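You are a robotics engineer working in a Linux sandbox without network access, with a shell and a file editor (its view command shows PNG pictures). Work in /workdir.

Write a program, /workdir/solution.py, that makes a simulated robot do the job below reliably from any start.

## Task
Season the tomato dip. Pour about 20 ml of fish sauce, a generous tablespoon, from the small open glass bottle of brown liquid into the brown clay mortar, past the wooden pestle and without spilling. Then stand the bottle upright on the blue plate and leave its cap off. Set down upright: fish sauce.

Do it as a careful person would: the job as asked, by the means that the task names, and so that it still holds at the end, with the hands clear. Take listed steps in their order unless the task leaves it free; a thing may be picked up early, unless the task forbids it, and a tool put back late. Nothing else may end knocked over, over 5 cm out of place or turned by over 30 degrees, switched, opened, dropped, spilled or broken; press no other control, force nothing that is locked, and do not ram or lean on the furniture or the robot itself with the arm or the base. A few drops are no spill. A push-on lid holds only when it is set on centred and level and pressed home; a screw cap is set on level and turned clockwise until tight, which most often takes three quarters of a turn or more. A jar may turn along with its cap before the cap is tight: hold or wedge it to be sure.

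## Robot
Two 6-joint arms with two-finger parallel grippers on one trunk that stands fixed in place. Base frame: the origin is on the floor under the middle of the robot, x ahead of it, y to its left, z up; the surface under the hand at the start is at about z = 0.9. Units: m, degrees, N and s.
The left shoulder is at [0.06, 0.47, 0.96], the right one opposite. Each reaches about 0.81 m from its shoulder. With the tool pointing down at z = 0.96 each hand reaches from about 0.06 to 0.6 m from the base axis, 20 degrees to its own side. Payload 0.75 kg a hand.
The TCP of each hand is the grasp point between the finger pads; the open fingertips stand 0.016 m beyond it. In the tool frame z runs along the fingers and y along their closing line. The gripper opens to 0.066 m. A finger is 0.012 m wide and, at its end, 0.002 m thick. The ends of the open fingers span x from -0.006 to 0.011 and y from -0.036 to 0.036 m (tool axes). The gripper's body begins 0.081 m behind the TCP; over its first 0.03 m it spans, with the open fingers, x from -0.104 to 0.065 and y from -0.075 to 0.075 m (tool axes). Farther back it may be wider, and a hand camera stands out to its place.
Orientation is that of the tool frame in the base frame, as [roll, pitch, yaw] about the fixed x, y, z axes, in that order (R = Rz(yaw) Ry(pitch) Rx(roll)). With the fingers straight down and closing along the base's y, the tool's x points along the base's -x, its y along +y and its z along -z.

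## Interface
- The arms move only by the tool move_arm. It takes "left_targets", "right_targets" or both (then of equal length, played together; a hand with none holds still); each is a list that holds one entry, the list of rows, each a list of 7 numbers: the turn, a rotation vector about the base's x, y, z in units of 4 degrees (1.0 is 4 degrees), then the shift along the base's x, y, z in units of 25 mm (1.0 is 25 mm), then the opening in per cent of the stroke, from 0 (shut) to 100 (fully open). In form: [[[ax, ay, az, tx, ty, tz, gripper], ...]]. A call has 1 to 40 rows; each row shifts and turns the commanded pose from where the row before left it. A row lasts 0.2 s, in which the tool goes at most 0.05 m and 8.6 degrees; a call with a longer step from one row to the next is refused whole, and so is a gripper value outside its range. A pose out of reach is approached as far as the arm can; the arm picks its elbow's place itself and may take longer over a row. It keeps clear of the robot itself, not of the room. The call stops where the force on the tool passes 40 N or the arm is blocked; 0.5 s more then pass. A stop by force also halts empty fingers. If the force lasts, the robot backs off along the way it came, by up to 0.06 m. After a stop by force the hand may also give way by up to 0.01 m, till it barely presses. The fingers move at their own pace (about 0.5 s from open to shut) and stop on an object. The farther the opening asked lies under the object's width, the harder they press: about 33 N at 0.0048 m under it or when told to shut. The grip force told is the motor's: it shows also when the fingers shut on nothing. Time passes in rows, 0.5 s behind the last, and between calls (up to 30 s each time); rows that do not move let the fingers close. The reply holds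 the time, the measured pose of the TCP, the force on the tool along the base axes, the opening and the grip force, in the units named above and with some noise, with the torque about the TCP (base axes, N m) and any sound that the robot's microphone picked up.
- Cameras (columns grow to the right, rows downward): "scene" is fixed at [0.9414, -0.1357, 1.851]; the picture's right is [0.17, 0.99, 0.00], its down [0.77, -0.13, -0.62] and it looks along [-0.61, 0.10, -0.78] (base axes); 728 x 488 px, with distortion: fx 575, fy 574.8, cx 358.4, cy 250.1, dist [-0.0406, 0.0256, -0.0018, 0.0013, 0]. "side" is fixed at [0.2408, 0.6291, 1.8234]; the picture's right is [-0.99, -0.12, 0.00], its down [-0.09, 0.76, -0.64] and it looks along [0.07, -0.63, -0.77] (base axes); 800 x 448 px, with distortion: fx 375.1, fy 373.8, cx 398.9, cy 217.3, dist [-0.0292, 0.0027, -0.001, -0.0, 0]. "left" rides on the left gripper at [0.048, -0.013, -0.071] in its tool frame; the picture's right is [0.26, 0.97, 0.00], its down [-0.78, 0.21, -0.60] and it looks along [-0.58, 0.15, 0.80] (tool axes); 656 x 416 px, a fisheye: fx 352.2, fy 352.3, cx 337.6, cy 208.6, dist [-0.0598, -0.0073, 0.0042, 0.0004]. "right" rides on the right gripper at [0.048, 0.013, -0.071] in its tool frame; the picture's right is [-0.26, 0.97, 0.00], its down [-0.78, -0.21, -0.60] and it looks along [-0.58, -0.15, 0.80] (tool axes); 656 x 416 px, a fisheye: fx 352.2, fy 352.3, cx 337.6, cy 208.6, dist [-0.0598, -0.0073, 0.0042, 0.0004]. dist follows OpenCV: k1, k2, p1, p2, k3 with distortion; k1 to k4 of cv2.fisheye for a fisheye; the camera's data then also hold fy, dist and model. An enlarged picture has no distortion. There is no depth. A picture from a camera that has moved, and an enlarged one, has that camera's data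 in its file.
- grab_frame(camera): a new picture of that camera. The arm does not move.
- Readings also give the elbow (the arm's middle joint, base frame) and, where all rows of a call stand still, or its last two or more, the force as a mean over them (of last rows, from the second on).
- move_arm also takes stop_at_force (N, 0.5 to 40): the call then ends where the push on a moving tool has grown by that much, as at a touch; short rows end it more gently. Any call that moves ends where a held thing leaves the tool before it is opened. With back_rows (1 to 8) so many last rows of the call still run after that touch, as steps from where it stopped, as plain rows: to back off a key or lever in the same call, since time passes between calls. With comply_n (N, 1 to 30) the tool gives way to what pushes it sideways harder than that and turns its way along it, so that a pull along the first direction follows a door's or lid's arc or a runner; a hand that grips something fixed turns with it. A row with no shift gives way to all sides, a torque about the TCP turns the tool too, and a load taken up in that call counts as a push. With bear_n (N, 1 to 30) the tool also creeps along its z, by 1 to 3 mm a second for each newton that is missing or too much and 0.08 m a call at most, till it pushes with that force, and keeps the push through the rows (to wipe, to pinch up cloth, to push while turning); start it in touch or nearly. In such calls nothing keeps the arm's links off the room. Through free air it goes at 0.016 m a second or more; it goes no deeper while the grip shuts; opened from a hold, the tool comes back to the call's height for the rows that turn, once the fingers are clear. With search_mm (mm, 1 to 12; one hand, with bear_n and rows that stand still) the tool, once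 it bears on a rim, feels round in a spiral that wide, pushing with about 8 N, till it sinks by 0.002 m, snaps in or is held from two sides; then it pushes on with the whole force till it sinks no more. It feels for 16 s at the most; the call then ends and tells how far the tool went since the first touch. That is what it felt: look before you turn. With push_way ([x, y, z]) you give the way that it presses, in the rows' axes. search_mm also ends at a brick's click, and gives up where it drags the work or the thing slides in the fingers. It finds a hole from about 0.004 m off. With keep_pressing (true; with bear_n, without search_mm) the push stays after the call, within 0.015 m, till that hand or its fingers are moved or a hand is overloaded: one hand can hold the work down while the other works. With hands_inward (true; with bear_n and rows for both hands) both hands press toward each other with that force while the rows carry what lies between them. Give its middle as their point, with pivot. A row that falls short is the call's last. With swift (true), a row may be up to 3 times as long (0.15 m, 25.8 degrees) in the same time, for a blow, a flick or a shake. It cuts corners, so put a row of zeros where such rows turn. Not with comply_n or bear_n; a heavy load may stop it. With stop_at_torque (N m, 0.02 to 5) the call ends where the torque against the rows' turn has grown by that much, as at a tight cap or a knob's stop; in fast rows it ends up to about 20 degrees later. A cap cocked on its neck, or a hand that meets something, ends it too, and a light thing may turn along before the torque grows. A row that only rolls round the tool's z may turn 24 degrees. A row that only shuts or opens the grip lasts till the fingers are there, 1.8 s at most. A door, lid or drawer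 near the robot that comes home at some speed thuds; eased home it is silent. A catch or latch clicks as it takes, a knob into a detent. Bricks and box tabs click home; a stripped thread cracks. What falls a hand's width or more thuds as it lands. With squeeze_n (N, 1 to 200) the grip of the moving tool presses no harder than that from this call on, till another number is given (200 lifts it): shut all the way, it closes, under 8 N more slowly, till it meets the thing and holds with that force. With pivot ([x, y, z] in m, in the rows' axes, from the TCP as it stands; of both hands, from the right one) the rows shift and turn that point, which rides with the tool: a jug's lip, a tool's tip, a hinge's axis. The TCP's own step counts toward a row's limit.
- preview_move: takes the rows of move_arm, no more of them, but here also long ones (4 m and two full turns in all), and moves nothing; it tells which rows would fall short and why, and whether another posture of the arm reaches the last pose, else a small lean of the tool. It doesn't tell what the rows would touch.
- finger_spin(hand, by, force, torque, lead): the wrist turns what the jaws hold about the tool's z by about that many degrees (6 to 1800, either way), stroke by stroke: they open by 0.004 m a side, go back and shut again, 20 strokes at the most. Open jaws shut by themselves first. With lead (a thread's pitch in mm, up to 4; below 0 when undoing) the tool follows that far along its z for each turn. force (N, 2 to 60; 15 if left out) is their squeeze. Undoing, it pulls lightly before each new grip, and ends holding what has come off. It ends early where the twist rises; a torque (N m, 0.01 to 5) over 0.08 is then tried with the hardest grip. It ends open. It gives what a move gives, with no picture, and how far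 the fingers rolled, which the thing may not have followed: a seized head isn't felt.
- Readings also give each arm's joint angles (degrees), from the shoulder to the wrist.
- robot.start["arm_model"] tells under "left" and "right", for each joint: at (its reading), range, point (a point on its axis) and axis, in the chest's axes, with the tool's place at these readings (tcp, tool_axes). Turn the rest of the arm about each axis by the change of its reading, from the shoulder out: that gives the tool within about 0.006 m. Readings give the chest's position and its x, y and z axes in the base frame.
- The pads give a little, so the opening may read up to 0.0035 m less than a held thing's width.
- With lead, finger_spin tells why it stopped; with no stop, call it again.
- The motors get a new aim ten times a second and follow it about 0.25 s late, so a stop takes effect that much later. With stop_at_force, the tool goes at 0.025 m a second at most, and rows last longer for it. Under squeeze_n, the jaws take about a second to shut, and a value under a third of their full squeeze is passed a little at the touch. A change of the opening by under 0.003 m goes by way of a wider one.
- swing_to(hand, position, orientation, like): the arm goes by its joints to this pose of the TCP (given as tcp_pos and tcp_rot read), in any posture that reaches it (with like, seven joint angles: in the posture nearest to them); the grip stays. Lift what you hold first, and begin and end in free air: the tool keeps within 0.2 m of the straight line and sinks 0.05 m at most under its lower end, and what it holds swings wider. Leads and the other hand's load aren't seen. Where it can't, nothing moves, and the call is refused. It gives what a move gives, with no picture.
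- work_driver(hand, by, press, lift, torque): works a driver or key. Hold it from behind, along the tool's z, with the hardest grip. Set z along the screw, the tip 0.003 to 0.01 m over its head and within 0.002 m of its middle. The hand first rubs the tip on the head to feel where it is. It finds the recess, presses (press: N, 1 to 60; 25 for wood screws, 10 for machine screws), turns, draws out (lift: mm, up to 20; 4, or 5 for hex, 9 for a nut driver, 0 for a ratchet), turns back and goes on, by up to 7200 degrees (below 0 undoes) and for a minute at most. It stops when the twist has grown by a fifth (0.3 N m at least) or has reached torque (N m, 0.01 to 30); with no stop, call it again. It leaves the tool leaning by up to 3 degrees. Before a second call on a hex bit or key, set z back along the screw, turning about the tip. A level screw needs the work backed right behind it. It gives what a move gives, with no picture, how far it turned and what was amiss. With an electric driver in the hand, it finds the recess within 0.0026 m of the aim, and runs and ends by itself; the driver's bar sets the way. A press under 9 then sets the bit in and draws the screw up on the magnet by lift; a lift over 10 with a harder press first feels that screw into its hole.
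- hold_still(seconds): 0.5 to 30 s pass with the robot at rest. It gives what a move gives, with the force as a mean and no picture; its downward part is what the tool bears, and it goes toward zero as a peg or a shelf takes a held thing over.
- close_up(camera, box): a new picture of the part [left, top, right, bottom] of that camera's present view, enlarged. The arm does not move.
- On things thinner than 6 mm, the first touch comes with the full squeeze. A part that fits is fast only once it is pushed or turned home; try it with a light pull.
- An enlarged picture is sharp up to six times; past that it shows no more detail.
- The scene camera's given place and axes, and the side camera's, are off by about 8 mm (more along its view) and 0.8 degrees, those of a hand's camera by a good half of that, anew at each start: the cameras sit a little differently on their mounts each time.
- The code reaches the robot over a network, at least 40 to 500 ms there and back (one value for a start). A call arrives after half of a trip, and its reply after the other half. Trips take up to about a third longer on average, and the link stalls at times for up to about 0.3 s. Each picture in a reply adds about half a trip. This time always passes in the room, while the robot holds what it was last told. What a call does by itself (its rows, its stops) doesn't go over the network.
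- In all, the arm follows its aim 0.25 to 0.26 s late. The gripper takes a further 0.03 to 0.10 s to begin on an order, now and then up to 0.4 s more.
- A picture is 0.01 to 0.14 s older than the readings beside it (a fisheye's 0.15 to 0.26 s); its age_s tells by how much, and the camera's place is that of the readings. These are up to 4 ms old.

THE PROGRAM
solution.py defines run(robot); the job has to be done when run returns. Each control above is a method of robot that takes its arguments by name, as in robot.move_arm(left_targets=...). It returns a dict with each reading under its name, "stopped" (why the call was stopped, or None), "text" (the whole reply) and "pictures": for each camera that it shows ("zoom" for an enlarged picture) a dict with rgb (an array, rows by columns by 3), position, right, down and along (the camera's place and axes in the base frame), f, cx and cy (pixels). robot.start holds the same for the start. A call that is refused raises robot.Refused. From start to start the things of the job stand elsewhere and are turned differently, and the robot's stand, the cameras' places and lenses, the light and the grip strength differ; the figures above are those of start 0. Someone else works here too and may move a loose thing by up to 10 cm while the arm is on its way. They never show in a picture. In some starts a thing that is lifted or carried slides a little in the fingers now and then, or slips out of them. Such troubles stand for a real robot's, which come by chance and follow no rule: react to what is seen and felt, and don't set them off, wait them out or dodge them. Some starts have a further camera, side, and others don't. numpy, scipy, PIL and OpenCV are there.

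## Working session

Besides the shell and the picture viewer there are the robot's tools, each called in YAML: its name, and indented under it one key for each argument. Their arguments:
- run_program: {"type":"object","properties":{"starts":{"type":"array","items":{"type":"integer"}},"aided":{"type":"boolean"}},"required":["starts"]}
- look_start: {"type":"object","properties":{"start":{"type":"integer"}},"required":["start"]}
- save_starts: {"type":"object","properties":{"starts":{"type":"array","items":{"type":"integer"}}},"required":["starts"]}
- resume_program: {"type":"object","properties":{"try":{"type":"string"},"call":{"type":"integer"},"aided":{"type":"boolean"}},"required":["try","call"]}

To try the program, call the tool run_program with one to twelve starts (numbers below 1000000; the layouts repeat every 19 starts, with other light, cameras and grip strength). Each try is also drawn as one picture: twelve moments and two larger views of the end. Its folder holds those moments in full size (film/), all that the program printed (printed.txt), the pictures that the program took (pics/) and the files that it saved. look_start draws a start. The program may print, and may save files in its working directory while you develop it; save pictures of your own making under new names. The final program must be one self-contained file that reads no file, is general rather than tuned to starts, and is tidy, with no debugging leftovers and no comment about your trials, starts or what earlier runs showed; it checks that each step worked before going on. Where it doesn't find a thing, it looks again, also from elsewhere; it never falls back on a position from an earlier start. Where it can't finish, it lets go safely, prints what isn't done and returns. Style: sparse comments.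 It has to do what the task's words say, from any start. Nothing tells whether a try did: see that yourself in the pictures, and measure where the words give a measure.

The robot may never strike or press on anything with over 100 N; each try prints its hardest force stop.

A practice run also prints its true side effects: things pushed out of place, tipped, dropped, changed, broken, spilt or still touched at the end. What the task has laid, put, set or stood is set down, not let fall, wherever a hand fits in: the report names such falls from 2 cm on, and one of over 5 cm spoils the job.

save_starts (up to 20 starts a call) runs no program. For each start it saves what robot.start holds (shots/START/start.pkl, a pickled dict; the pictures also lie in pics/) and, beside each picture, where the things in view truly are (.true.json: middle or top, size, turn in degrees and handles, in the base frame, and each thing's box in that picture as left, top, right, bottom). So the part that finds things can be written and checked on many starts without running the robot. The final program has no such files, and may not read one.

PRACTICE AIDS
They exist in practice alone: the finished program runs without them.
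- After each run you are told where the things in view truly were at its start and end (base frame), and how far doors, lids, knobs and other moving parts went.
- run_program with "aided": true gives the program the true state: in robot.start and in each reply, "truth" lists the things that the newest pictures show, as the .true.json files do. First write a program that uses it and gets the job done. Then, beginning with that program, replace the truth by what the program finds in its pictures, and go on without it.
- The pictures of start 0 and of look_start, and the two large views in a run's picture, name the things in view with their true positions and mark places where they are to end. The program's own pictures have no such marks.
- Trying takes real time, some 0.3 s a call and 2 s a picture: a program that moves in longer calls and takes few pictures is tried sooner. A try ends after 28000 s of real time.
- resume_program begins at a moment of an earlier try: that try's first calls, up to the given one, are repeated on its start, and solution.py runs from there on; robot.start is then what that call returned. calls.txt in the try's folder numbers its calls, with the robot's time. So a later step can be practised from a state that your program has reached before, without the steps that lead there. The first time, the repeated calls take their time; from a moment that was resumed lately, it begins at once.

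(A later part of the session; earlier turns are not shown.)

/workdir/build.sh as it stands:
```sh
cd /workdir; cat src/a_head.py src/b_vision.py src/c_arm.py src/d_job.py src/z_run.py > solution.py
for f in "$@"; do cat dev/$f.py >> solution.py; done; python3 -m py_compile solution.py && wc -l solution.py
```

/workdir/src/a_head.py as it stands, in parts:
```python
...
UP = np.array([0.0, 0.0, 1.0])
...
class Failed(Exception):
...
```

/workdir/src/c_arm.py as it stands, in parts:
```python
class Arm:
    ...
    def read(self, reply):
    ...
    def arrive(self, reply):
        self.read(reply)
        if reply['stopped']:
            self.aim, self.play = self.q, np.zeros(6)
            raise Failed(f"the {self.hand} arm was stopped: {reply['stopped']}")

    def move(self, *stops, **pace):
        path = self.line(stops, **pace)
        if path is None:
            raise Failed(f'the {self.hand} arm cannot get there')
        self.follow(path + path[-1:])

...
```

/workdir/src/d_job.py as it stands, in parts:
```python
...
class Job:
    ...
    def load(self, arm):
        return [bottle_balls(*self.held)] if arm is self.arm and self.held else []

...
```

```bash
cd /workdir && cat > dev/stophook.py <<'E'


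_hover, _ONCE = Job.hover, []
def _hover2(self, foot, azimuth):
    _hover(self, foot, azimuth)
    if not _ONCE and np.linalg.norm((foot - self.plate)[:2]) < 0.05:
        _ONCE.append(1); arm = self.arm
        arm.move((arm.p - 0.02 * UP, arm.R))
        for way in (1, -1, 1, -1):
            r = self.robot.move_arm(**{arm.hand + '_targets': [[[0, 0, 0, 0.2 * way, 0.2 * way, 0, 0]] * 3]}, stop_at_force=0.5)
            if r['stopped']:
                print('TEST STOP', r[arm.hand + '_tcp_pos'], arm.p)
                arm.arrive(r)
        arm.read(r); raise Failed('test')
Job.hover = _hover2
E
python3 - <<'E'
s=open('/workdir/dev/hook.py').read()
print([l for l in s.splitlines() if 'sight' in l])
E
sh build.sh hook stophook
```

```text
['_trace(Job, \'sight\', lambda s, a, *r: f"{_STATE[\'fit\']} tcp {a.p}" + _true(_B), False)']
1244 solution.py
```

run_program:
  starts: [228,212,216,213]
  aided: true

```text
start 228: the program ran to its end; ended at 680 s after 485 calls; force stops 1, the hardest at 40 N; side effects: dinner plate was pushed out of place; picture: runs/040_start228/film.png
truly, at the start (base frame, m): fish sauce bottle middle [0.37, -0.08, 0.986], turned -115.0 degrees; clay mortar middle [0.47, -0.25, 0.981], turned -90.0 degrees; dinner plate middle [0.382, 0.256, 0.912], turned -174.0 degrees; wooden pestle middle [0.529, -0.223, 1.058], turned -168.0 degrees; kitchen scale tare button middle [0.584, 0.31, 0.919], slid to -0.0 (shut 0.0, open 0.002); top drawer middle [0.497, -0.45, 0.779], slid to 0.0 (shut 0.0, open 0.475)
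truly, at the end (base frame, m): fish sauce bottle middle [0.372, 0.387, 0.993], turned -63.0 degrees; clay mortar middle [0.47, -0.25, 0.981], turned -90.0 degrees; dinner plate middle [0.387, 0.387, 0.912], turned -174.0 degrees; wooden pestle middle [0.529, -0.223, 1.057], turned -168.0 degrees; roasted shallot piece middle [0.496, -0.276, 0.935], turned -6.0 degrees; kitchen scale tare button middle [0.584, 0.31, 0.919], slid to -0.0 (shut 0.0, open 0.002); top drawer middle [0.497, -0.45, 0.779], slid to 0.0 (shut 0.0, open 0.475); kitchen scale middle [0.67, 0.365, 0.909], turned -90.0 degrees
truly, parts that move: kitchen scale tare button slides from 0 (shut) to 2 (open) mm: -0 at the start, -0 to -0 on the way, -0 at the end; top drawer slides from 0 (shut) to 475 (open) mm: 0 at the start, 0 to 0 on the way, 0 at the end
Trouble: the bottle slid in the fingers.
   !! 312 move_arm stopped in row 2 (left hand): the force on the tool changed by as much as was asked; the commanded pose now lies on the row's line, as far along as the tool got None
TEST STOP [0.3645, 0.2451, 1.0045] [0.3644 0.2442 1.0065]
Trouble: the left arm was stopped: stopped in row 2 (left hand): the force on the tool changed by as much as was asked; the commanded pose now lies on the row's line, as far along as the tool got.
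   !! 376 move_arm stopped in row 3 (left hand): the force on the tool passed its limit at 40 N (the readings are from after the stop); the commanded pose is now the measured one None
Trouble: the left arm was stopped: stopped in row 3 (left hand): the force on the tool passed its limit at 40 N (the readings are from after the stop); the commanded pose is now the measured one.
Poured 21.5 ml; the bottle stands on the plate.
END 485 675.3 cpu 25.637630963

start 212: the program ran to its end; ended at 299 s after 253 calls; force stops 0; side effects: none; picture: runs/040_start212/film.png
truly, at the start (base frame, m): fish sauce bottle middle [0.404, -0.055, 0.986], turned -98.0 degrees; clay mortar middle [0.47, -0.25, 0.981], turned -90.0 degrees; dinner plate middle [0.364, 0.166, 0.912], turned -98.0 degrees; spring onion slice middle [0.428, -0.27, 0.946], turned -126.0 degrees; roasted shallot piece middle [0.44, -0.284, 0.939], turned -49.0 degrees; spring onion slice middle [0.451, -0.27, 0.951], turned 153.0 degrees; roasted garlic clove middle [0.424, -0.249, 0.944], turned -108.0 degrees; roasted shallot piece middle [0.455, -0.275, 0.937], turned -6.0 degrees; roasted shallot piece middle [0.435, -0.253, 0.937], turned -31.0 degrees; roasted shallot piece middle [0.423, -0.232, 0.953], turned -108.0 degrees; spring onion slice middle [0.436, -0.236, 0.948], turned -168.0 degrees; spring onion slice middle [0.478, -0.272, 0.938], turned -105.0 degrees; wooden pestle middle [0.529, -0.223, 1.058], turned -168.0 degrees; roasted shallot piece middle [0.435, -0.217, 0.951], turned 48.0 degrees; kitchen scale tare button middle [0.584, 0.31, 0.919], slid to -0.0 (shut 0.0, open 0.002); top drawer middle [0.497, -0.45, 0.779], slid to 0.0 (shut 0.0, open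 0.475)
truly, at the end (base frame, m): fish sauce bottle middle [0.364, 0.164, 0.993], turned -73.0 degrees; clay mortar middle [0.47, -0.25, 0.981], turned -90.0 degrees; dinner plate middle [0.364, 0.166, 0.912], turned -98.0 degrees; spring onion slice middle [0.43, -0.271, 0.945], turned -131.0 degrees; roasted shallot piece middle [0.441, -0.284, 0.939], turned -48.0 degrees; spring onion slice middle [0.452, -0.27, 0.95], turned 163.0 degrees; roasted chilli middle [0.432, -0.267, 0.938], turned -51.0 degrees; roasted shallot piece middle [0.456, -0.275, 0.936], turned -4.0 degrees; roasted garlic clove middle [0.425, -0.249, 0.942], turned -112.0 degrees; roasted shallot piece middle [0.423, -0.233, 0.951], turned -103.0 degrees; spring onion slice middle [0.435, -0.237, 0.947], turned 177.0 degrees; spring onion slice middle [0.478, -0.272, 0.937], turned -105.0 degrees; wooden pestle middle [0.529, -0.223, 1.057], turned -168.0 degrees; roasted shallot piece middle [0.435, -0.218, 0.95], turned 46.0 degrees; kitchen scale tare button middle [0.584, 0.31, 0.919], slid to -0.0 (shut 0.0, open 0.002); top drawer middle [0.497, -0.45, 0.779], slid to 0.0 (shut 0.0, open 0.475)
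truly, parts that move: kitchen scale tare button slides from 0 (shut) to 2 (open) mm: -0 at the start, -0 to -0 on the way, -0 at the end; top drawer slides from 0 (shut) to 475 (open) mm: 0 at the start, 0 to 0 on the way, 0 at the end
   !! 173 move_arm stopped in row 1 (right hand): the force on the tool changed by as much as was asked; the commanded pose now lies on the row's line, as far along as the tool got None
TEST STOP [0.3619, 0.1578, 1.0082] [0.3625 0.1574 1.0132]
Trouble: the right arm was stopped: stopped in row 1 (right hand): the force on the tool changed by as much as was asked; the commanded pose now lies on the row's line, as far along as the tool got.
Poured 20.1 ml; the bottle stands on the plate.
END 253 297.0 cpu 12.754964334

start 216: the program ran to its end; ended at 276 s after 257 calls; force stops 0; side effects: none; picture: runs/040_start216/film.png
truly, at the start (base frame, m): fish sauce bottle middle [0.48, 0.112, 0.986], turned 104.0 degrees; clay mortar middle [0.47, -0.05, 0.981], turned -90.0 degrees; dinner plate middle [0.41, 0.32, 0.912], turned -90.0 degrees; kitchen scale tare button middle [0.584, 0.51, 0.919], slid to -0.0 (shut 0.0, open 0.002)
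truly, at the end (base frame, m): fish sauce bottle middle [0.413, 0.317, 0.993], turned 145.0 degrees; clay mortar middle [0.47, -0.05, 0.981], turned -90.0 degrees; dinner plate middle [0.41, 0.32, 0.912], turned -90.0 degrees; kitchen scale tare button middle [0.584, 0.51, 0.919], slid to -0.0 (shut 0.0, open 0.002); tongs middle [0.686, 0.435, 0.915], turned 2.0 degrees; kitchen scale middle [0.67, 0.565, 0.909], turned -90.0 degrees
truly, parts that move: kitchen scale tare button slides from 0 (shut) to 2 (open) mm: -0 at the start, -0 to -0 on the way, -0 at the end
   !! 177 move_arm stopped in row 2 (left hand): the force on the tool changed by as much as was asked; the commanded pose now lies on the row's line, as far along as the tool got None
TEST STOP [0.4145, 0.3257, 1.0098] [0.4139 0.327  1.0104]
Trouble: the left arm was stopped: stopped in row 2 (left hand): the force on the tool changed by as much as was asked; the commanded pose now lies on the row's line, as far along as the tool got.
Poured 21.3 ml; the bottle stands on the plate.
END 257 274.0 cpu 13.667181343

start 213: the program ran to its end; ended at 464 s after 437 calls; force stops 0; side effects: none; picture: runs/040_start213/film.png
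truly, at the start (base frame, m): fish sauce bottle middle [0.539, 0.009, 0.986], turned -6.0 degrees; clay mortar middle [0.52, -0.2, 0.981], turned -90.0 degrees; dinner plate middle [0.407, 0.242, 0.912], turned -172.0 degrees; wooden pestle middle [0.579, -0.173, 1.058], turned -168.0 degrees; kitchen scale tare button middle [0.634, 0.36, 0.919], slid to -0.0 (shut 0.0, open 0.002)
truly, at the end (base frame, m): fish sauce bottle middle [0.413, 0.243, 0.993], turned 11.0 degrees; clay mortar middle [0.52, -0.2, 0.981], turned -90.0 degrees; dinner plate middle [0.407, 0.242, 0.912], turned -172.0 degrees; wooden pestle middle [0.579, -0.173, 1.057], turned -168.0 degrees
truly, parts that move: kitchen scale tare button slides from 0 (shut) to 2 (open) mm: -0 at the start, -0 to -0 on the way, -0 at the end; top drawer slides from 0 (shut) to 475 (open) mm: 0 at the start, 0 to 0 on the way, 0 at the end
   !! 319 move_arm stopped in row 2 (left hand): the force on the tool changed by as much as was asked; the commanded pose now lies on the row's line, as far along as the tool got None
TEST STOP [0.4138, 0.2405, 1.0089] [0.4136 0.2397 1.0105]
Trouble: the left arm was stopped: stopped in row 2 (left hand): the force on the tool changed by as much as was asked; the commanded pose now lies on the row's line, as far along as the tool got.
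Poured 19.1 ml; the bottle stands on the plate.
END 437 462.3 cpu 19.902675688
```

```bash
cd /workdir && sh build.sh && awk '{n=$0; sub(/^\[ */,"",n); if (n+0>=235 && n+0<=395 || $0 !~ /^\[/) print}' runs/040_start228/trace.txt | grep -v 'find_mortar\|find_plate\|view_shifted\|stream\|roll' | cut -c1-250
```

```text
1118 solution.py
Trouble: the bottle slid in the fingers.
[244 325.7] trickle () -> None est 21.9
[247 334.3] sight  -> ([ 0.4457 -0.0333  1.0093] [-0.0032 -0.0027  1.    ]) [0.8056 0.6667 0.6071] tcp [ 0.4465 -0.0334  1.0789] TRUE [0.447, -0.03, 1.093] tilt 1 z [1.005, 1.18]
[247 334.3] measure_hold () -> True h 0.0696 out -0.0009 lean 0.8 w 0.0498
[249 334.3] sauce_level  -> (0.0597 0.8261) 
[249 334.3] read_level () -> 0.0597 [0.6667 0.4167 1.    ] TRUE [0.447, -0.03, 1.093] tilt 1 z [1.005, 1.18]
[249 334.3] measure_dose  -> None poured 21.5
[250 334.3] locate  -> None plate [0.377  0.252  0.9039] TRUE [0.382, 0.256, 0.912] tilt 0 z [0.9, 0.925]
[251 334.3] sight  -> ([ 0.4458 -0.0333  1.0093] [-0.0038 -0.0029  1.    ]) [0.8056 0.6389 0.6071] tcp [ 0.4465 -0.0334  1.0789] TRUE [0.447, -0.03, 1.093] tilt 1 z [1.005, 1.18]
[251 334.3] measure_hold () -> True h 0.0696 out -0.0008 lean 0.8 w 0.0498
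[252 334.3] locate  -> None mortar [ 0.4655 -0.2555  0.9039] TRUE [0.47, -0.25, 0.981] tilt 0 z [0.9, 1.062]
[252 334.3] has_moved ( mortar) -> False 
[253 334.3] locate  -> None plate [0.377  0.2515 0.9039] TRUE [0.382, 0.256, 0.912] tilt 0 z [0.9, 0.925]
[253 334.3] has_moved ( plate) -> False 
[253 334.3] plan_aside () -> ([ 0.3675 -0.0835  0.9039] 15) 
[254 342.2] swing (left [  0.0704  -7.9937  79.587    0.0013 108.8066   0.1708]) -> None q [ -0.2382  -6.5827  79.4041   0.3101 108.6796  -0.1388]
[258 347.3] sight  -> ([ 0.368  -0.0836  0.9563] [-0.0026 -0.0027  1.    ]) [0.8056 0.5556 0.6071] tcp [ 0.3686 -0.0839  1.026 ] TRUE [0.37, -0.08, 1.04] tilt 1 z [0.953, 1.127]
[258 347.3] measure_hold () -> True h 0.0697 out -0.0007 lean 0.6 w 0.0498
[270 367.6] lower  -> None over floor 0.0002
[272 374.1] release () -> None at [ 0.3677 -0.0839  0.9041]
[274 380.4] swing (right [  0.0469  -7.9783  79.4993   0.0008 108.779    0.1472]) -> None q [  0.1031  -6.6559  80.2648   0.1994 108.492   -0.2335]
[275 380.4] locate  -> None mortar [ 0.4655 -0.2575  0.9039] TRUE [0.47, -0.25, 0.981] tilt 0 z [0.9, 1.062]
[277 380.4] locate_pestle () -> None 25
[278 380.4] locate  -> None plate [0.377  0.251  0.9039] TRUE [0.382, 0.256, 0.912] tilt 0 z [0.9, 0.925]
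[280 380.4] spot_bottle scene ([ 0.3677 -0.0832  0.904 ] 1.0000) [0.5    0.4444 1.    ]
[280 380.4] locate  -> None bottle [ 0.3677 -0.0832  0.904 ] TRUE [0.371, -0.08, 0.986] tilt 0 z [0.9, 1.073]
[280 380.4] choose_arm () -> left [1, -1]
[281 386.8] swing (left [-84.7714  19.3153  79.0638  73.7952  54.0002 -87.3248]) -> None q [-84.6342  19.5185  78.9931  72.8126  54.4989 -86.6757]
[283 386.8] spot_bottle scene ([ 0.3677 -0.0833  0.904 ] 1.0000) [0.5278 0.4444 1.    ]
[283 386.8] locate  -> None bottle [ 0.3677 -0.0833  0.904 ] TRUE [0.371, -0.08, 0.986] tilt 0 z [0.9, 1.073]
[286 391.9] sight  -> ([ 0.3556 -0.0965  0.8994] [-0.0028  0.0441  0.999 ]) [0.5    0.6389 0.6071] tcp [ 0.2613 -0.0217  1.0121] TRUE [0.371, -0.08, 0.986] tilt 0 z [0.9, 1.073]
[291 398.8] sight  -> ([ 0.357  -0.0897  0.8968] [ 0.0077 -0.0103  0.9999]) [0.7222 0.75   0.5357] tcp [ 0.3046 -0.0649  0.9832] TRUE [0.371, -0.08, 0.986] tilt 0 z [0.9, 1.073]
[296 405.1] sight  -> ([ 0.3574 -0.0895  0.898 ] [ 0.0066 -0.0022  1.    ]) [0.6389 0.75   0.5   ] tcp [ 0.3344 -0.0771  0.9733] TRUE [0.371, -0.08, 0.986] tilt 0 z [0.9, 1.073]
[301 411.1] sight  -> ([ 0.3575 -0.0884  0.8985] [ 0.0088 -0.0055  0.9999]) [0.5833 0.6944 0.4286] tcp [ 0.3559 -0.0915  0.9663] TRUE [0.371, -0.08, 0.986] tilt 0 z [0.9, 1.073]
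[301 411.1] close_in ( left) -> True trim [-0.5535  0.7278  1.7353]
[302 411.1] spot_bottle scene ([ 0.3653 -0.0874  0.8986] 1.0000) [0.3611 0.3333 1.    ]
[303 411.1] spot_bottle side ([ 0.3699 -0.0797  0.8985] 0.9643) [0.2778 0.4167 0.9643]
[306 416.7] sight  -> ([ 0.3546 -0.0893  0.9201] [ 0.0003 -0.0404  0.9992]) [0.7222 0.6111 0.3571] tcp [ 0.3551 -0.092   0.9888] TRUE [0.367, -0.084, 1.007] tilt 2 z [0.92, 1.095]
[306 416.7] measure_hold () -> True h 0.0687 out -0.0004 lean 1.8 w 0.0494
[307 416.7] locate  -> None plate [0.366  0.2445 0.8985] TRUE [0.382, 0.256, 0.912] tilt 0 z [0.9, 0.925]
[310 425.9] sight  -> ([0.3626 0.2422 0.9557] [-0.0194  0.0313  0.9993]) [0.7778 0.3333 0.5   ] tcp [0.3656 0.2448 1.027 ] TRUE [0.367, 0.254, 1.043] tilt 2 z [0.955, 1.13]
[310 425.9] measure_hold () -> True h 0.0713 out -0.0041 lean 0.5 w 0.048
   !! 312 move_arm stopped in row 2 (left hand): the force on the tool changed by as much as was asked; the commanded pose now lies on the row's line, as far along as the tool got None
TEST STOP [0.3645, 0.2451, 1.0045] [0.3644 0.2442 1.0065]
Trouble: the left arm was stopped: stopped in row 2 (left hand): the force on the tool changed by as much as was asked; the commanded pose now lies on the row's line, as far along as the tool got.
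[313 429.2] sight  -> ([0.3615 0.2434 0.9333] [-0.0158  0.0184  0.9997]) [0.6111 0.2778 0.3571] tcp [0.3645 0.2451 1.0045] TRUE [0.366, 0.254, 1.021] tilt 1 z [0.933, 1.108]
[313 429.2] measure_hold () -> True h 0.0712 out -0.0040 lean 0.8 w 0.048
[314 429.2] locate  -> None mortar [ 0.4545 -0.2625  0.8985] TRUE [0.47, -0.25, 0.981] tilt 0 z [0.9, 1.062]
[314 429.2] has_moved ( mortar) -> False 
[315 429.2] locate  -> None plate [0.3675 0.246  0.8985] TRUE [0.382, 0.256, 0.912] tilt 0 z [0.9, 0.925]
[315 429.2] has_moved ( plate) -> False 
[315 429.2] plan_aside () -> ([ 0.3575 -0.0884  0.8985] -30) 
[320 442.9] sight  -> ([ 0.3549 -0.0853  0.9394] [ 0.0076 -0.0094  0.9999]) [0.4722 0.8056 0.3929] tcp [ 0.3611 -0.0894  1.0211] TRUE [0.368, -0.078, 1.026] tilt 1 z [0.939, 1.113]
[320 442.9] measure_hold () -> False h 0.0818 out -0.0062 lean 0.5 w 0.0482
[335 466.9] lower  -> None over floor 0.0001
[337 473.4] release () -> None at [ 0.3569 -0.0889  0.8986]
[338 476.1] swing (left [  0.0704  -7.9937  79.587    0.0013 108.8066   0.1708]) -> None q [ -0.2517  -6.6936  80.358    0.4157 108.6362  -0.0188]
[339 476.1] locate  -> None mortar [ 0.4545 -0.2625  0.8985] TRUE [0.47, -0.25, 0.981] tilt 0 z [0.9, 1.062]
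[341 476.1] locate_pestle () -> None 25
[342 476.1] locate  -> None plate [0.366  0.2445 0.8985] TRUE [0.382, 0.256, 0.912] tilt 0 z [0.9, 0.925]
[344 476.1] spot_bottle scene ([ 0.357  -0.0883  0.8987] 1.0000) [0.5    0.4444 1.    ]
[344 476.1] locate  -> None bottle [ 0.357  -0.0883  0.8987] TRUE [0.37, -0.081, 0.986] tilt 0 z [0.9, 1.073]
[344 476.1] choose_arm () -> left [-1, -1]
[345 483.9] swing (left [ -86.3025   19.9806   79.6772 -104.3809  -54.5615   88.4098]) -> None q [ -86.1853   20.2874   79.9244 -104.5647  -54.3202   88.3537]
[347 483.9] spot_bottle scene ([ 0.3571 -0.0883  0.8987] 1.0000) [0.5    0.4444 1.    ]
[347 483.9] locate  -> None bottle [ 0.3571 -0.0883  0.8987] TRUE [0.37, -0.081, 0.986] tilt 0 z [0.9, 1.073]
[351 490.2] sight  -> ([ 0.3721 -0.0778  0.9075] [-0.0531  0.0089  0.9986]) [0.6389 0.6389 0.6429] tcp [ 0.2485 -0.0276  1.0084] TRUE [0.37, -0.081, 0.986] tilt 0 z [0.9, 1.073]
[356 497.6] sight  -> ([ 0.3642 -0.0792  0.903 ] [ 0.018  -0.0035  0.9998]) [0.75   0.8056 0.5   ] tcp [ 0.3163 -0.0484  0.9874] TRUE [0.37, -0.081, 0.986] tilt 0 z [0.9, 1.073]
[361 503.9] sight  -> ([ 0.365 -0.079  0.904] [ 0.0055 -0.0061  1.    ]) [0.6111 0.7222 0.5   ] tcp [ 0.3413 -0.0681  0.9823] TRUE [0.37, -0.081, 0.986] tilt 0 z [0.9, 1.073]
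[366 509.9] sight  -> ([ 0.3644 -0.079   0.9041] [ 0.009  -0.0101  0.9999]) [0.7222 0.6111 0.4643] tcp [ 0.364  -0.0792  0.9699] TRUE [0.37, -0.081, 0.986] tilt 0 z [0.9, 1.073]
[366 509.9] close_in ( left) -> True trim [-0.3459  2.6148  1.0091]
[367 509.9] spot_bottle scene ([ 0.3591 -0.0849  0.9041] 1.0000) [0.3056 0.3056 1.    ]
[368 509.9] spot_bottle side ([ 0.3547 -0.0922  0.904 ] 0.9286) [0.3333 0.4722 0.9286]
[371 515.7] sight  -> ([ 0.3625 -0.0786  0.9288] [ 0.0199 -0.0258  0.9995]) [0.6944 0.5556 0.4643] tcp [ 0.3625 -0.0799  0.9949] TRUE [0.369, -0.082, 1.012] tilt 1 z [0.925, 1.099]
[371 515.7] measure_hold () -> True h 0.0661 out 0.0013 lean 0.7 w 0.05
[372 515.7] locate  -> None plate [0.3755 0.257  0.9041] TRUE [0.382, 0.256, 0.912] tilt 0 z [0.9, 0.925]
   !! 376 move_arm stopped in row 3 (left hand): the force on the tool passed its limit at 40 N (the readings are from after the stop); the commanded pose is now the measured one None
Trouble: the left arm was stopped: stopped in row 3 (left hand): the force on the tool passed its limit at 40 N (the readings are from after the stop); the commanded pose is now the measured one.
[382 528.0] sight  -> ([0.3883 0.2259 0.91  ] [-0.1326  0.2127  0.9681]) [0.6667 0.1111 0.    ] tcp [0.3746 0.2537 1.0474] TRUE [0.382, 0.242, 0.988] tilt 15 z [0.896, 1.081]
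[382 528.0] measure_hold () -> False h 0.1407 out -0.0047 lean 10.3 w 0.028
[383 528.0] locate  -> None mortar [ 0.463  -0.25    0.9041] TRUE [0.47, -0.25, 0.981] tilt 0 z [0.9, 1.062]
[383 528.0] has_moved ( mortar) -> False 
[385 528.0] locate  -> None plate [0.374  0.389  0.9041] TRUE [0.387, 0.386, 0.912] tilt 0 z [0.9, 0.925]
[385 528.0] has_moved ( plate) -> True 
[385 528.0] plan_aside () -> ([ 0.3644 -0.079   0.9041] -30) 
Poured 21.5 ml; the bottle stands on the plate.
END 485 675.3 cpu 25.637630963
```

```bash
cd /workdir && python3 - <<'E'
import pickle,numpy as np
log=pickle.load(open('runs/040_start228/log.pkl','rb'))[0]
for n,name,kw,r in log:
    if 268<=n<=386 and name in('move_arm','swing_to'):
        h=kw.get('hand') or [k for k in kw if 'targets' in k][0].split('_')[0]
        T={t['name']:t for t in r.get('truth') or []}
        if h=='left': print(n,name[:2],len(kw[h+'_targets'][0]) if name=='move_arm' else '',r[h+'_tcp_pos'],r[h+'_tcp_rot'],'F',r[h+'_wrist_force'],'q',np.round(np.delete(r[h+'_joint angles'],2)).astype(int),r[h+'_width'])
E
```

```text
281 sw  [0.2619, -0.0198, 1.1392] [179.0, 71.1, 149.6] F [-0.3, 0.7, 4.3] q [ 85   8  90 -73  54  86] 0.0659
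284 mo 10 [0.2591, -0.0197, 1.0078] [178.5, 71.3, 148.3] F [0.1, -2.8, 6.2] q [ 85  16 106 -91  51 116] 0.0659
285 mo 2 [0.2613, -0.0217, 1.0121] [-179.6, 72.2, 150.3] F [-0.9, 12.1, 0.1] q [ 85  16 105 -92  51 117] 0.0659
287 mo 10 [0.3062, -0.0627, 0.986] [-171.7, 73.8, 157.8] F [-3.1, 7.5, 2.4] q [ 79  27  96 -98  47 122] 0.0659
288 mo 2 [0.3043, -0.0635, 0.9812] [-174.8, 72.9, 154.8] F [-2.2, 9.6, 1.8] q [ 80  27  95 -97  47 120] 0.0659
289 mo 2 [0.3069, -0.0616, 0.9806] [-173.6, 73.1, 156.3] F [2.6, -16.1, -4.1] q [ 79  27  96 -98  47 121] 0.0659
290 mo 2 [0.3046, -0.0649, 0.9832] [-173.9, 73.2, 155.4] F [0.3, -2.3, -7.3] q [ 80  27  95 -97  46 120] 0.0659
292 mo 6 [0.3363, -0.0758, 0.9782] [-172.0, 73.1, 158.2] F [-5.0, 14.7, 2.4] q [ 76  31  90 -97  44 119] 0.0659
293 mo 2 [0.334, -0.0781, 0.9753] [-174.5, 72.4, 155.1] F [-4.1, 14.7, 1.5] q [ 76  31  89 -96  43 118] 0.0659
294 mo 2 [0.3356, -0.0765, 0.9736] [-172.5, 72.6, 157.3] F [0.3, -2.2, 4.4] q [ 76  31  90 -97  43 119] 0.0659
295 mo 2 [0.3344, -0.0771, 0.9733] [-174.9, 72.5, 154.8] F [-2.2, 12.8, 0.2] q [ 76  31  90 -97  44 118] 0.0659
297 mo 5 [0.3573, -0.0889, 0.9698] [-173.9, 72.8, 155.7] F [-5.3, 15.2, 1.9] q [ 74  34  85 -97  41 117] 0.0659
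298 mo 2 [0.357, -0.0901, 0.9684] [-172.9, 72.7, 156.8] F [-3.5, 16.1, 1.8] q [ 74  35  84 -97  41 117] 0.0659
299 mo 2 [0.3587, -0.0882, 0.9648] [-176.2, 72.6, 153.6] F [-0.9, 5.0, 3.4] q [ 74  35  85 -97  42 116] 0.0659
300 mo 2 [0.3559, -0.0915, 0.9663] [-172.1, 72.4, 157.6] F [-2.1, 2.5, -6.5] q [ 74  35  84 -96  41 117] 0.0659
304 mo 4 [0.3556, -0.0921, 0.9676] [-170.8, 72.3, 158.8] F [-0.3, -2.1, 0.2] q [ 74  35  84 -96  41 117] 0.0494
305 mo 8 [0.3551, -0.092, 0.9888] [-174.8, 71.6, 154.7] F [0.4, -3.6, -9.7] q [ 74  33  82 -91  41 109] 0.0494
308 mo 31 [0.3671, 0.2482, 1.0367] [-162.4, 72.2, -152.5] F [6.4, -10.8, -5.9] q [ 65  -5 130 -84  68 126] 0.048
309 mo 2 [0.3656, 0.2448, 1.027] [-167.6, 72.7, -158.3] F [-0.8, -1.3, 2.9] q [ 65  -4 130 -85  67 127] 0.048
311 mo 3 [0.3644, 0.2442, 1.0065] [-168.4, 72.7, -159.1] F [0.3, -1.5, 2.8] q [ 66  -1 132 -87  67 131] 0.048
312 mo 3 [0.3645, 0.2451, 1.0045] [-169.8, 72.4, -160.5] F [-0.7, 6.6, -1.2] q [ 65  -1 132 -87  67 131] 0.048
316 mo 37 [0.3607, -0.094, 1.0051] [-175.4, 70.9, 154.1] F [-0.6, -2.0, 3.1] q [ 74  32  80 -86  40 103] 0.0482
317 mo 3 [0.3608, -0.0914, 1.0115] [-177.3, 71.1, 152.4] F [5.4, -15.9, -7.6] q [ 74  31  80 -86  40 102] 0.0482
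318 mo 2 [0.3607, -0.0919, 1.0244] [-173.2, 72.0, 156.3] F [-0.2, -2.7, -11.3] q [ 74  30  80 -86  40 102] 0.0482
319 mo 2 [0.3611, -0.0894, 1.0211] [-173.4, 71.8, 156.5] F [2.7, -7.2, 1.1] q [ 74  30  80 -86  41 103] 0.0482
321 mo 4 [0.3649, -0.0901, 1.0185] [-170.7, 72.8, 159.0] F [-1.5, -0.6, 2.7] q [ 73  31  81 -89  40 106] 0.0482
322 mo 4 [0.3611, -0.0929, 1.0095] [-172.0, 72.6, 157.4] F [0.6, 2.7, 1.5] q [ 74  32  81 -90  40 108] 0.0482
323 mo 2 [0.3654, -0.0912, 1.011] [-174.0, 72.6, 155.7] F [-5.9, 17.3, -2.8] q [ 73  32  81 -89  40 106] 0.0482
324 mo 2 [0.3613, -0.0914, 1.0085] [-171.3, 72.1, 158.7] F [1.8, -3.1, 1.6] q [ 74  32  81 -89  41 107] 0.0482
325 mo 4 [0.3644, -0.0913, 1.006] [-171.9, 72.4, 157.9] F [-1.9, -1.5, 2.1] q [ 73  32  81 -90  40 108] 0.0482
326 mo 4 [0.361, -0.0923, 1.0013] [-172.5, 72.3, 156.7] F [-0.2, -3.0, 2.3] q [ 73  32  82 -91  40 109] 0.0482
327 mo 4 [0.3652, -0.0905, 0.9973] [-172.9, 72.6, 156.9] F [0.1, 2.7, 2.7] q [ 73  33  82 -92  40 110] 0.0482
328 mo 4 [0.361, -0.093, 0.9936] [-172.0, 72.4, 157.7] F [-0.5, 1.2, 1.4] q [ 74  33  82 -92  40 111] 0.0482
329 mo 4 [0.3649, -0.0917, 0.9898] [-171.9, 72.6, 157.7] F [-1.0, -2.9, 2.0] q [ 73  33  82 -93  40 112] 0.0482
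330 mo 4 [0.3613, -0.0925, 0.9857] [-172.0, 72.4, 157.5] F [1.4, 0.9, 1.5] q [ 74  34  83 -93  40 112] 0.0482
331 mo 4 [0.3645, -0.0904, 0.9819] [-172.3, 72.2, 157.6] F [-0.4, -1.2, 2.6] q [ 73  34  83 -94  40 113] 0.0482
332 mo 4 [0.3617, -0.0917, 0.9805] [-173.0, 72.7, 156.5] F [0.3, 5.1, 4.1] q [ 73  34  83 -95  40 114] 0.0482
333 mo 4 [0.363, -0.0926, 0.9802] [-171.8, 73.0, 157.7] F [-6.1, 15.7, 3.2] q [ 73  34  83 -96  40 115] 0.0482
334 mo 4 [0.3632, -0.093, 0.9802] [-172.0, 72.8, 157.4] F [-0.6, -4.4, 7.8] q [ 73  34  83 -95  40 114] 0.0482
335 mo 2 [0.3628, -0.0923, 0.9804] [-172.3, 72.2, 157.7] F [1.6, 3.3, -4.6] q [ 73  34  82 -93  41 113] 0.0482
336 mo 4 [0.3618, -0.0921, 0.98] [-172.2, 71.7, 157.9] F [0.1, 3.3, -5.7] q [ 74  34  82 -92  41 112] 0.0659
337 mo 19 [0.2565, -0.032, 1.0186] [-173.1, 71.7, 157.0] F [3.7, -15.4, -4.1] q [ 85  17 102 -90  51 116] 0.0659
338 sw  [0.3041, 0.4702, 1.1486] [179.6, -2.3, 179.9] F [1.7, -1.0, -7.6] q [  0 -18  92   0 109   0] 0.0659
345 sw  [0.2504, -0.0272, 1.1329] [-174.8, 72.2, 154.9] F [1.0, 8.4, -0.2] q [ 86   9  91 105 -54 -88] 0.0659
348 mo 10 [0.2491, -0.0233, 1.0035] [-175.0, 72.2, 154.9] F [1.2, -1.6, 4.6] q [ 86  18 106  87 -52 -60] 0.0659
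349 mo 2 [0.2522, -0.0265, 1.0084] [-174.0, 72.9, 155.6] F [-2.9, 11.4, -0.3] q [ 86  18 105  87 -52 -60] 0.0659
350 mo 2 [0.2485, -0.0276, 1.0084] [-174.0, 72.5, 155.5] F [0.3, 13.0, -0.1] q [ 86  18 105  88 -52 -60] 0.0659
352 mo 11 [0.3186, -0.0481, 0.9885] [-175.5, 75.4, 154.7] F [-4.6, 13.7, 1.9] q [ 78  25  98  78 -47 -56] 0.0659
353 mo 2 [0.3152, -0.0485, 0.9854] [-177.2, 75.4, 152.5] F [0.4, -3.0, 3.2] q [ 78  25  99  78 -47 -56] 0.0659
354 mo 2 [0.3187, -0.0484, 0.988] [179.9, 75.7, 149.7] F [-1.7, -0.4, -8.0] q [ 78  25  99  77 -47 -57] 0.0659
355 mo 2 [0.3163, -0.0484, 0.9874] [-175.8, 75.5, 154.3] F [4.6, -15.4, -4.6] q [ 78  25  99  78 -48 -56] 0.0659
357 mo 6 [0.3439, -0.065, 0.9853] [-175.3, 75.0, 154.6] F [-4.3, 14.7, 1.1] q [ 75  29  93  78 -44 -59] 0.0659
358 mo 2 [0.3412, -0.067, 0.9809] [-177.0, 74.5, 152.6] F [-3.4, 12.5, 1.1] q [ 75  29  92  79 -44 -59] 0.0659
359 mo 2 [0.3453, -0.0654, 0.9817] [-175.0, 74.7, 155.0] F [-3.1, 8.5, 2.2] q [ 75  29  92  78 -44 -58] 0.0659
360 mo 2 [0.3413, -0.0681, 0.9823] [-175.8, 74.8, 153.7] F [-0.4, 7.6, 1.6] q [ 75  30  92  79 -44 -59] 0.0659
362 mo 5 [0.3642, -0.0781, 0.9722] [-176.6, 74.4, 153.1] F [-5.7, 14.3, 2.8] q [ 73  33  88  79 -42 -60] 0.0659
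363 mo 2 [0.3662, -0.0785, 0.9729] [-174.4, 74.6, 156.0] F [-4.3, 13.7, 3.1] q [ 73  33  87  79 -42 -60] 0.0659
364 mo 2 [0.3653, -0.0792, 0.9708] [-179.4, 74.4, 150.3] F [3.4, -15.5, -5.5] q [ 73  33  87  79 -42 -61] 0.0659
365 mo 2 [0.364, -0.0792, 0.9699] [-175.3, 74.3, 154.5] F [5.6, -16.2, -5.3] q [ 73  33  88  79 -42 -60] 0.0659
369 mo 4 [0.3633, -0.0793, 0.9701] [-174.4, 74.3, 155.3] F [5.2, -12.3, 0.5] q [ 73  33  88  78 -42 -59] 0.05
370 mo 8 [0.3625, -0.0799, 0.9949] [-177.0, 73.3, 152.7] F [0.5, -1.3, -11.9] q [ 73  31  86  85 -41 -67] 0.05
373 mo 30 [0.3723, 0.2547, 1.0465] [-160.1, 76.2, -166.5] F [3.6, -16.2, -1.2] q [ 58 -15 140  77 -51 -50] 0.0282
374 mo 3 [0.3731, 0.2554, 1.0463] [-160.7, 76.5, -166.4] F [-6.6, 3.3, 21.0] q [ 58 -14 140  78 -52 -50] 0.0282
375 mo 3 [0.3741, 0.2551, 1.0461] [-162.2, 76.4, -168.0] F [-13.2, 2.6, 29.8] q [ 58 -14 140  78 -52 -50] 0.0282
376 mo 3 [0.3746, 0.2537, 1.0474] [-160.6, 76.4, -166.3] F [0.1, -1.4, 0.9] q [ 58 -14 139  78 -52 -50] 0.028
386 mo 31 [0.3687, -0.0846, 1.0782] [159.8, 65.6, 130.8] F [-4.4, 17.9, -4.5] q [  73   28   69  114  -46 -111] 0.0194
```

```bash
cd /workdir && awk '{n=$0; sub(/^\[ */,"",n); if (n+0>=377 && n+0<=440) print}' runs/040_start228/trace.txt | grep -v 'find_mortar\|find_plate\|view_shifted\|stream\|roll\|spot_b' | cut -c1-230; python3 - <<'E'
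import pickle,numpy as np
log=pickle.load(open('runs/040_start228/log.pkl','rb'))[0]
for n,name,kw,r in log:
    if 386<=n<=420 and name in('move_arm','swing_to'):
        h='left'; print(n,name[:2],len(kw[h+'_targets'][0]) if name=='move_arm' else '',r[h+'_tcp_pos'],r[h+'_tcp_rot'],r[h+'_wrist_force'][2],r[h+'_width'])
E
python3 dev/rl.py 4 0.55 040_start228:371,377,378,382,390,391,394,395 2>&1 | tail -1
```

```text
[382 528.0] sight  -> ([0.3883 0.2259 0.91  ] [-0.1326  0.2127  0.9681]) [0.6667 0.1111 0.    ] tcp [0.3746 0.2537 1.0474] TRUE [0.382, 0.242, 0.988] tilt 15 z [0.896, 1.081]
[382 528.0] measure_hold () -> False h 0.1407 out -0.0047 lean 10.3 w 0.028
[383 528.0] locate  -> None mortar [ 0.463  -0.25    0.9041] TRUE [0.47, -0.25, 0.981] tilt 0 z [0.9, 1.062]
[383 528.0] has_moved ( mortar) -> False 
[385 528.0] locate  -> None plate [0.374  0.389  0.9041] TRUE [0.387, 0.386, 0.912] tilt 0 z [0.9, 0.925]
[385 528.0] has_moved ( plate) -> True 
[385 528.0] plan_aside () -> ([ 0.3644 -0.079   0.9041] -30) 
[396 544.9] sight  -> ([ 0.3632 -0.0541  0.9496] [-0.0133 -0.1671  0.9858]) [0.     0.4167 0.4286] tcp [ 0.3678 -0.0827  1.0983] TRUE [0.369, -0.073, 1.034] tilt 8 z [0.944, 1.125]
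[396 544.9] measure_hold () -> False h 0.1513 out -0.0069 lean 2.0 w 0.0194
[415 577.9] lower  -> None over floor -0.0028
[417 585.4] release () -> None at [ 0.3624 -0.0774  0.9014]
[418 589.5] swing (left [  0.0704  -7.9937  79.587    0.0013 108.8066   0.1708]) -> None q [  0.0384  -6.6337  80.1604  -0.2918 108.5763   0.545 ]
[419 589.5] locate  -> None mortar [ 0.4625 -0.253   0.9041] TRUE [0.47, -0.25, 0.981] tilt 0 z [0.9, 1.062]
[421 589.5] locate_pestle () -> None 25
[423 589.5] locate  -> None plate [0.374  0.389  0.9041] TRUE [0.387, 0.387, 0.912] tilt 0 z [0.9, 0.925]
[425 589.5] locate  -> None bottle [ 0.3647 -0.0819  0.9042] TRUE [0.37, -0.084, 0.986] tilt 0 z [0.9, 1.073]
[425 589.5] choose_arm () -> left [1, -1]
[426 596.2] swing (left [-85.413   18.8343  81.3711  78.3317  53.8276 -92.6237]) -> None q [-85.321   19.0876  81.3892  77.9128  54.2324 -92.7012]
[428 596.2] locate  -> None bottle [ 0.3647 -0.0818  0.9042] TRUE [0.37, -0.084, 0.986] tilt 0 z [0.9, 1.073]
[432 601.3] sight  -> ([ 0.3499 -0.0951  0.8934] [0.039  0.0001 0.9992]) [0.     0.5278 0.4286] tcp [ 0.2579 -0.0214  1.0142] TRUE [0.37, -0.084, 0.986] tilt 0 z [0.9, 1.073]
[437 609.5] sight  -> ([ 0.3577 -0.0943  0.8979] [-0.0072 -0.0024  1.    ]) [0.7778 0.6111 0.5357] tcp [ 0.3044 -0.0662  0.9842] TRUE [0.37, -0.084, 0.986] tilt 0 z [0.9, 1.073]
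386 mo 31 [0.3687, -0.0846, 1.0782] [159.8, 65.6, 130.8] -4.5 0.0194
387 mo 3 [0.3691, -0.0859, 1.0871] [159.8, 66.2, 130.9] -11.0 0.0194
388 mo 2 [0.3676, -0.0829, 1.0956] [163.0, 67.4, 134.0] -1.1 0.0194
389 mo 2 [0.3682, -0.0829, 1.0994] [161.0, 67.4, 131.9] -8.0 0.0194
390 mo 2 [0.3678, -0.0827, 1.0983] [161.4, 67.4, 132.3] 1.7 0.0194
397 mo 5 [0.3725, -0.0818, 1.0826] [-175.9, 72.3, 154.1] -2.3 0.0194
398 mo 2 [0.3696, -0.0841, 1.0848] [-174.3, 72.9, 155.4] -3.7 0.0194
399 mo 2 [0.3709, -0.0816, 1.0833] [-175.6, 72.2, 154.1] -5.3 0.0194
400 mo 2 [0.3712, -0.0828, 1.0892] [-172.4, 72.8, 157.2] -9.4 0.0194
401 mo 4 [0.3701, -0.0814, 1.086] [-175.7, 72.9, 154.2] 0.5 0.0194
402 mo 4 [0.3723, -0.0805, 1.0852] [-174.3, 72.7, 155.7] 1.2 0.0194
403 mo 4 [0.3694, -0.0831, 1.0843] [-172.2, 72.8, 157.0] 3.5 0.0194
404 mo 4 [0.3719, -0.0806, 1.0798] [-175.5, 72.5, 154.5] 0.2 0.0194
405 mo 4 [0.3699, -0.084, 1.0751] [-173.8, 72.4, 156.0] 0.4 0.0194
406 mo 4 [0.3727, -0.0824, 1.0716] [-174.2, 72.7, 155.5] 2.3 0.0194
407 mo 4 [0.3706, -0.0829, 1.0691] [-173.7, 72.7, 155.9] 2.4 0.0194
408 mo 4 [0.3698, -0.0823, 1.0657] [-174.2, 72.6, 155.5] 2.4 0.0194
409 mo 4 [0.3724, -0.0813, 1.0613] [-174.5, 72.6, 155.4] 3.7 0.0194
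410 mo 4 [0.3699, -0.0834, 1.0578] [-175.0, 72.8, 154.6] 1.6 0.0194
411 mo 4 [0.3721, -0.0819, 1.0528] [-174.6, 72.5, 155.3] 3.4 0.0194
412 mo 4 [0.3712, -0.0823, 1.0528] [-175.2, 72.9, 154.5] 4.8 0.0194
413 mo 4 [0.3705, -0.0833, 1.0529] [-175.9, 73.6, 153.6] 5.2 0.0194
414 mo 4 [0.3703, -0.0823, 1.053] [-175.3, 73.0, 154.2] 7.5 0.0194
415 mo 2 [0.3714, -0.0805, 1.0526] [-173.2, 71.8, 157.1] -0.1 0.0194
416 mo 4 [0.3715, -0.0805, 1.0528] [-173.3, 71.9, 157.0] 1.4 0.0661
417 mo 19 [0.2646, -0.0208, 1.0944] [-173.7, 71.4, 156.6] -0.9 0.0661
418 sw  [0.3049, 0.4691, 1.1493] [-179.7, -2.1, 179.4] -7.4 0.0661
KeyError: 390
```

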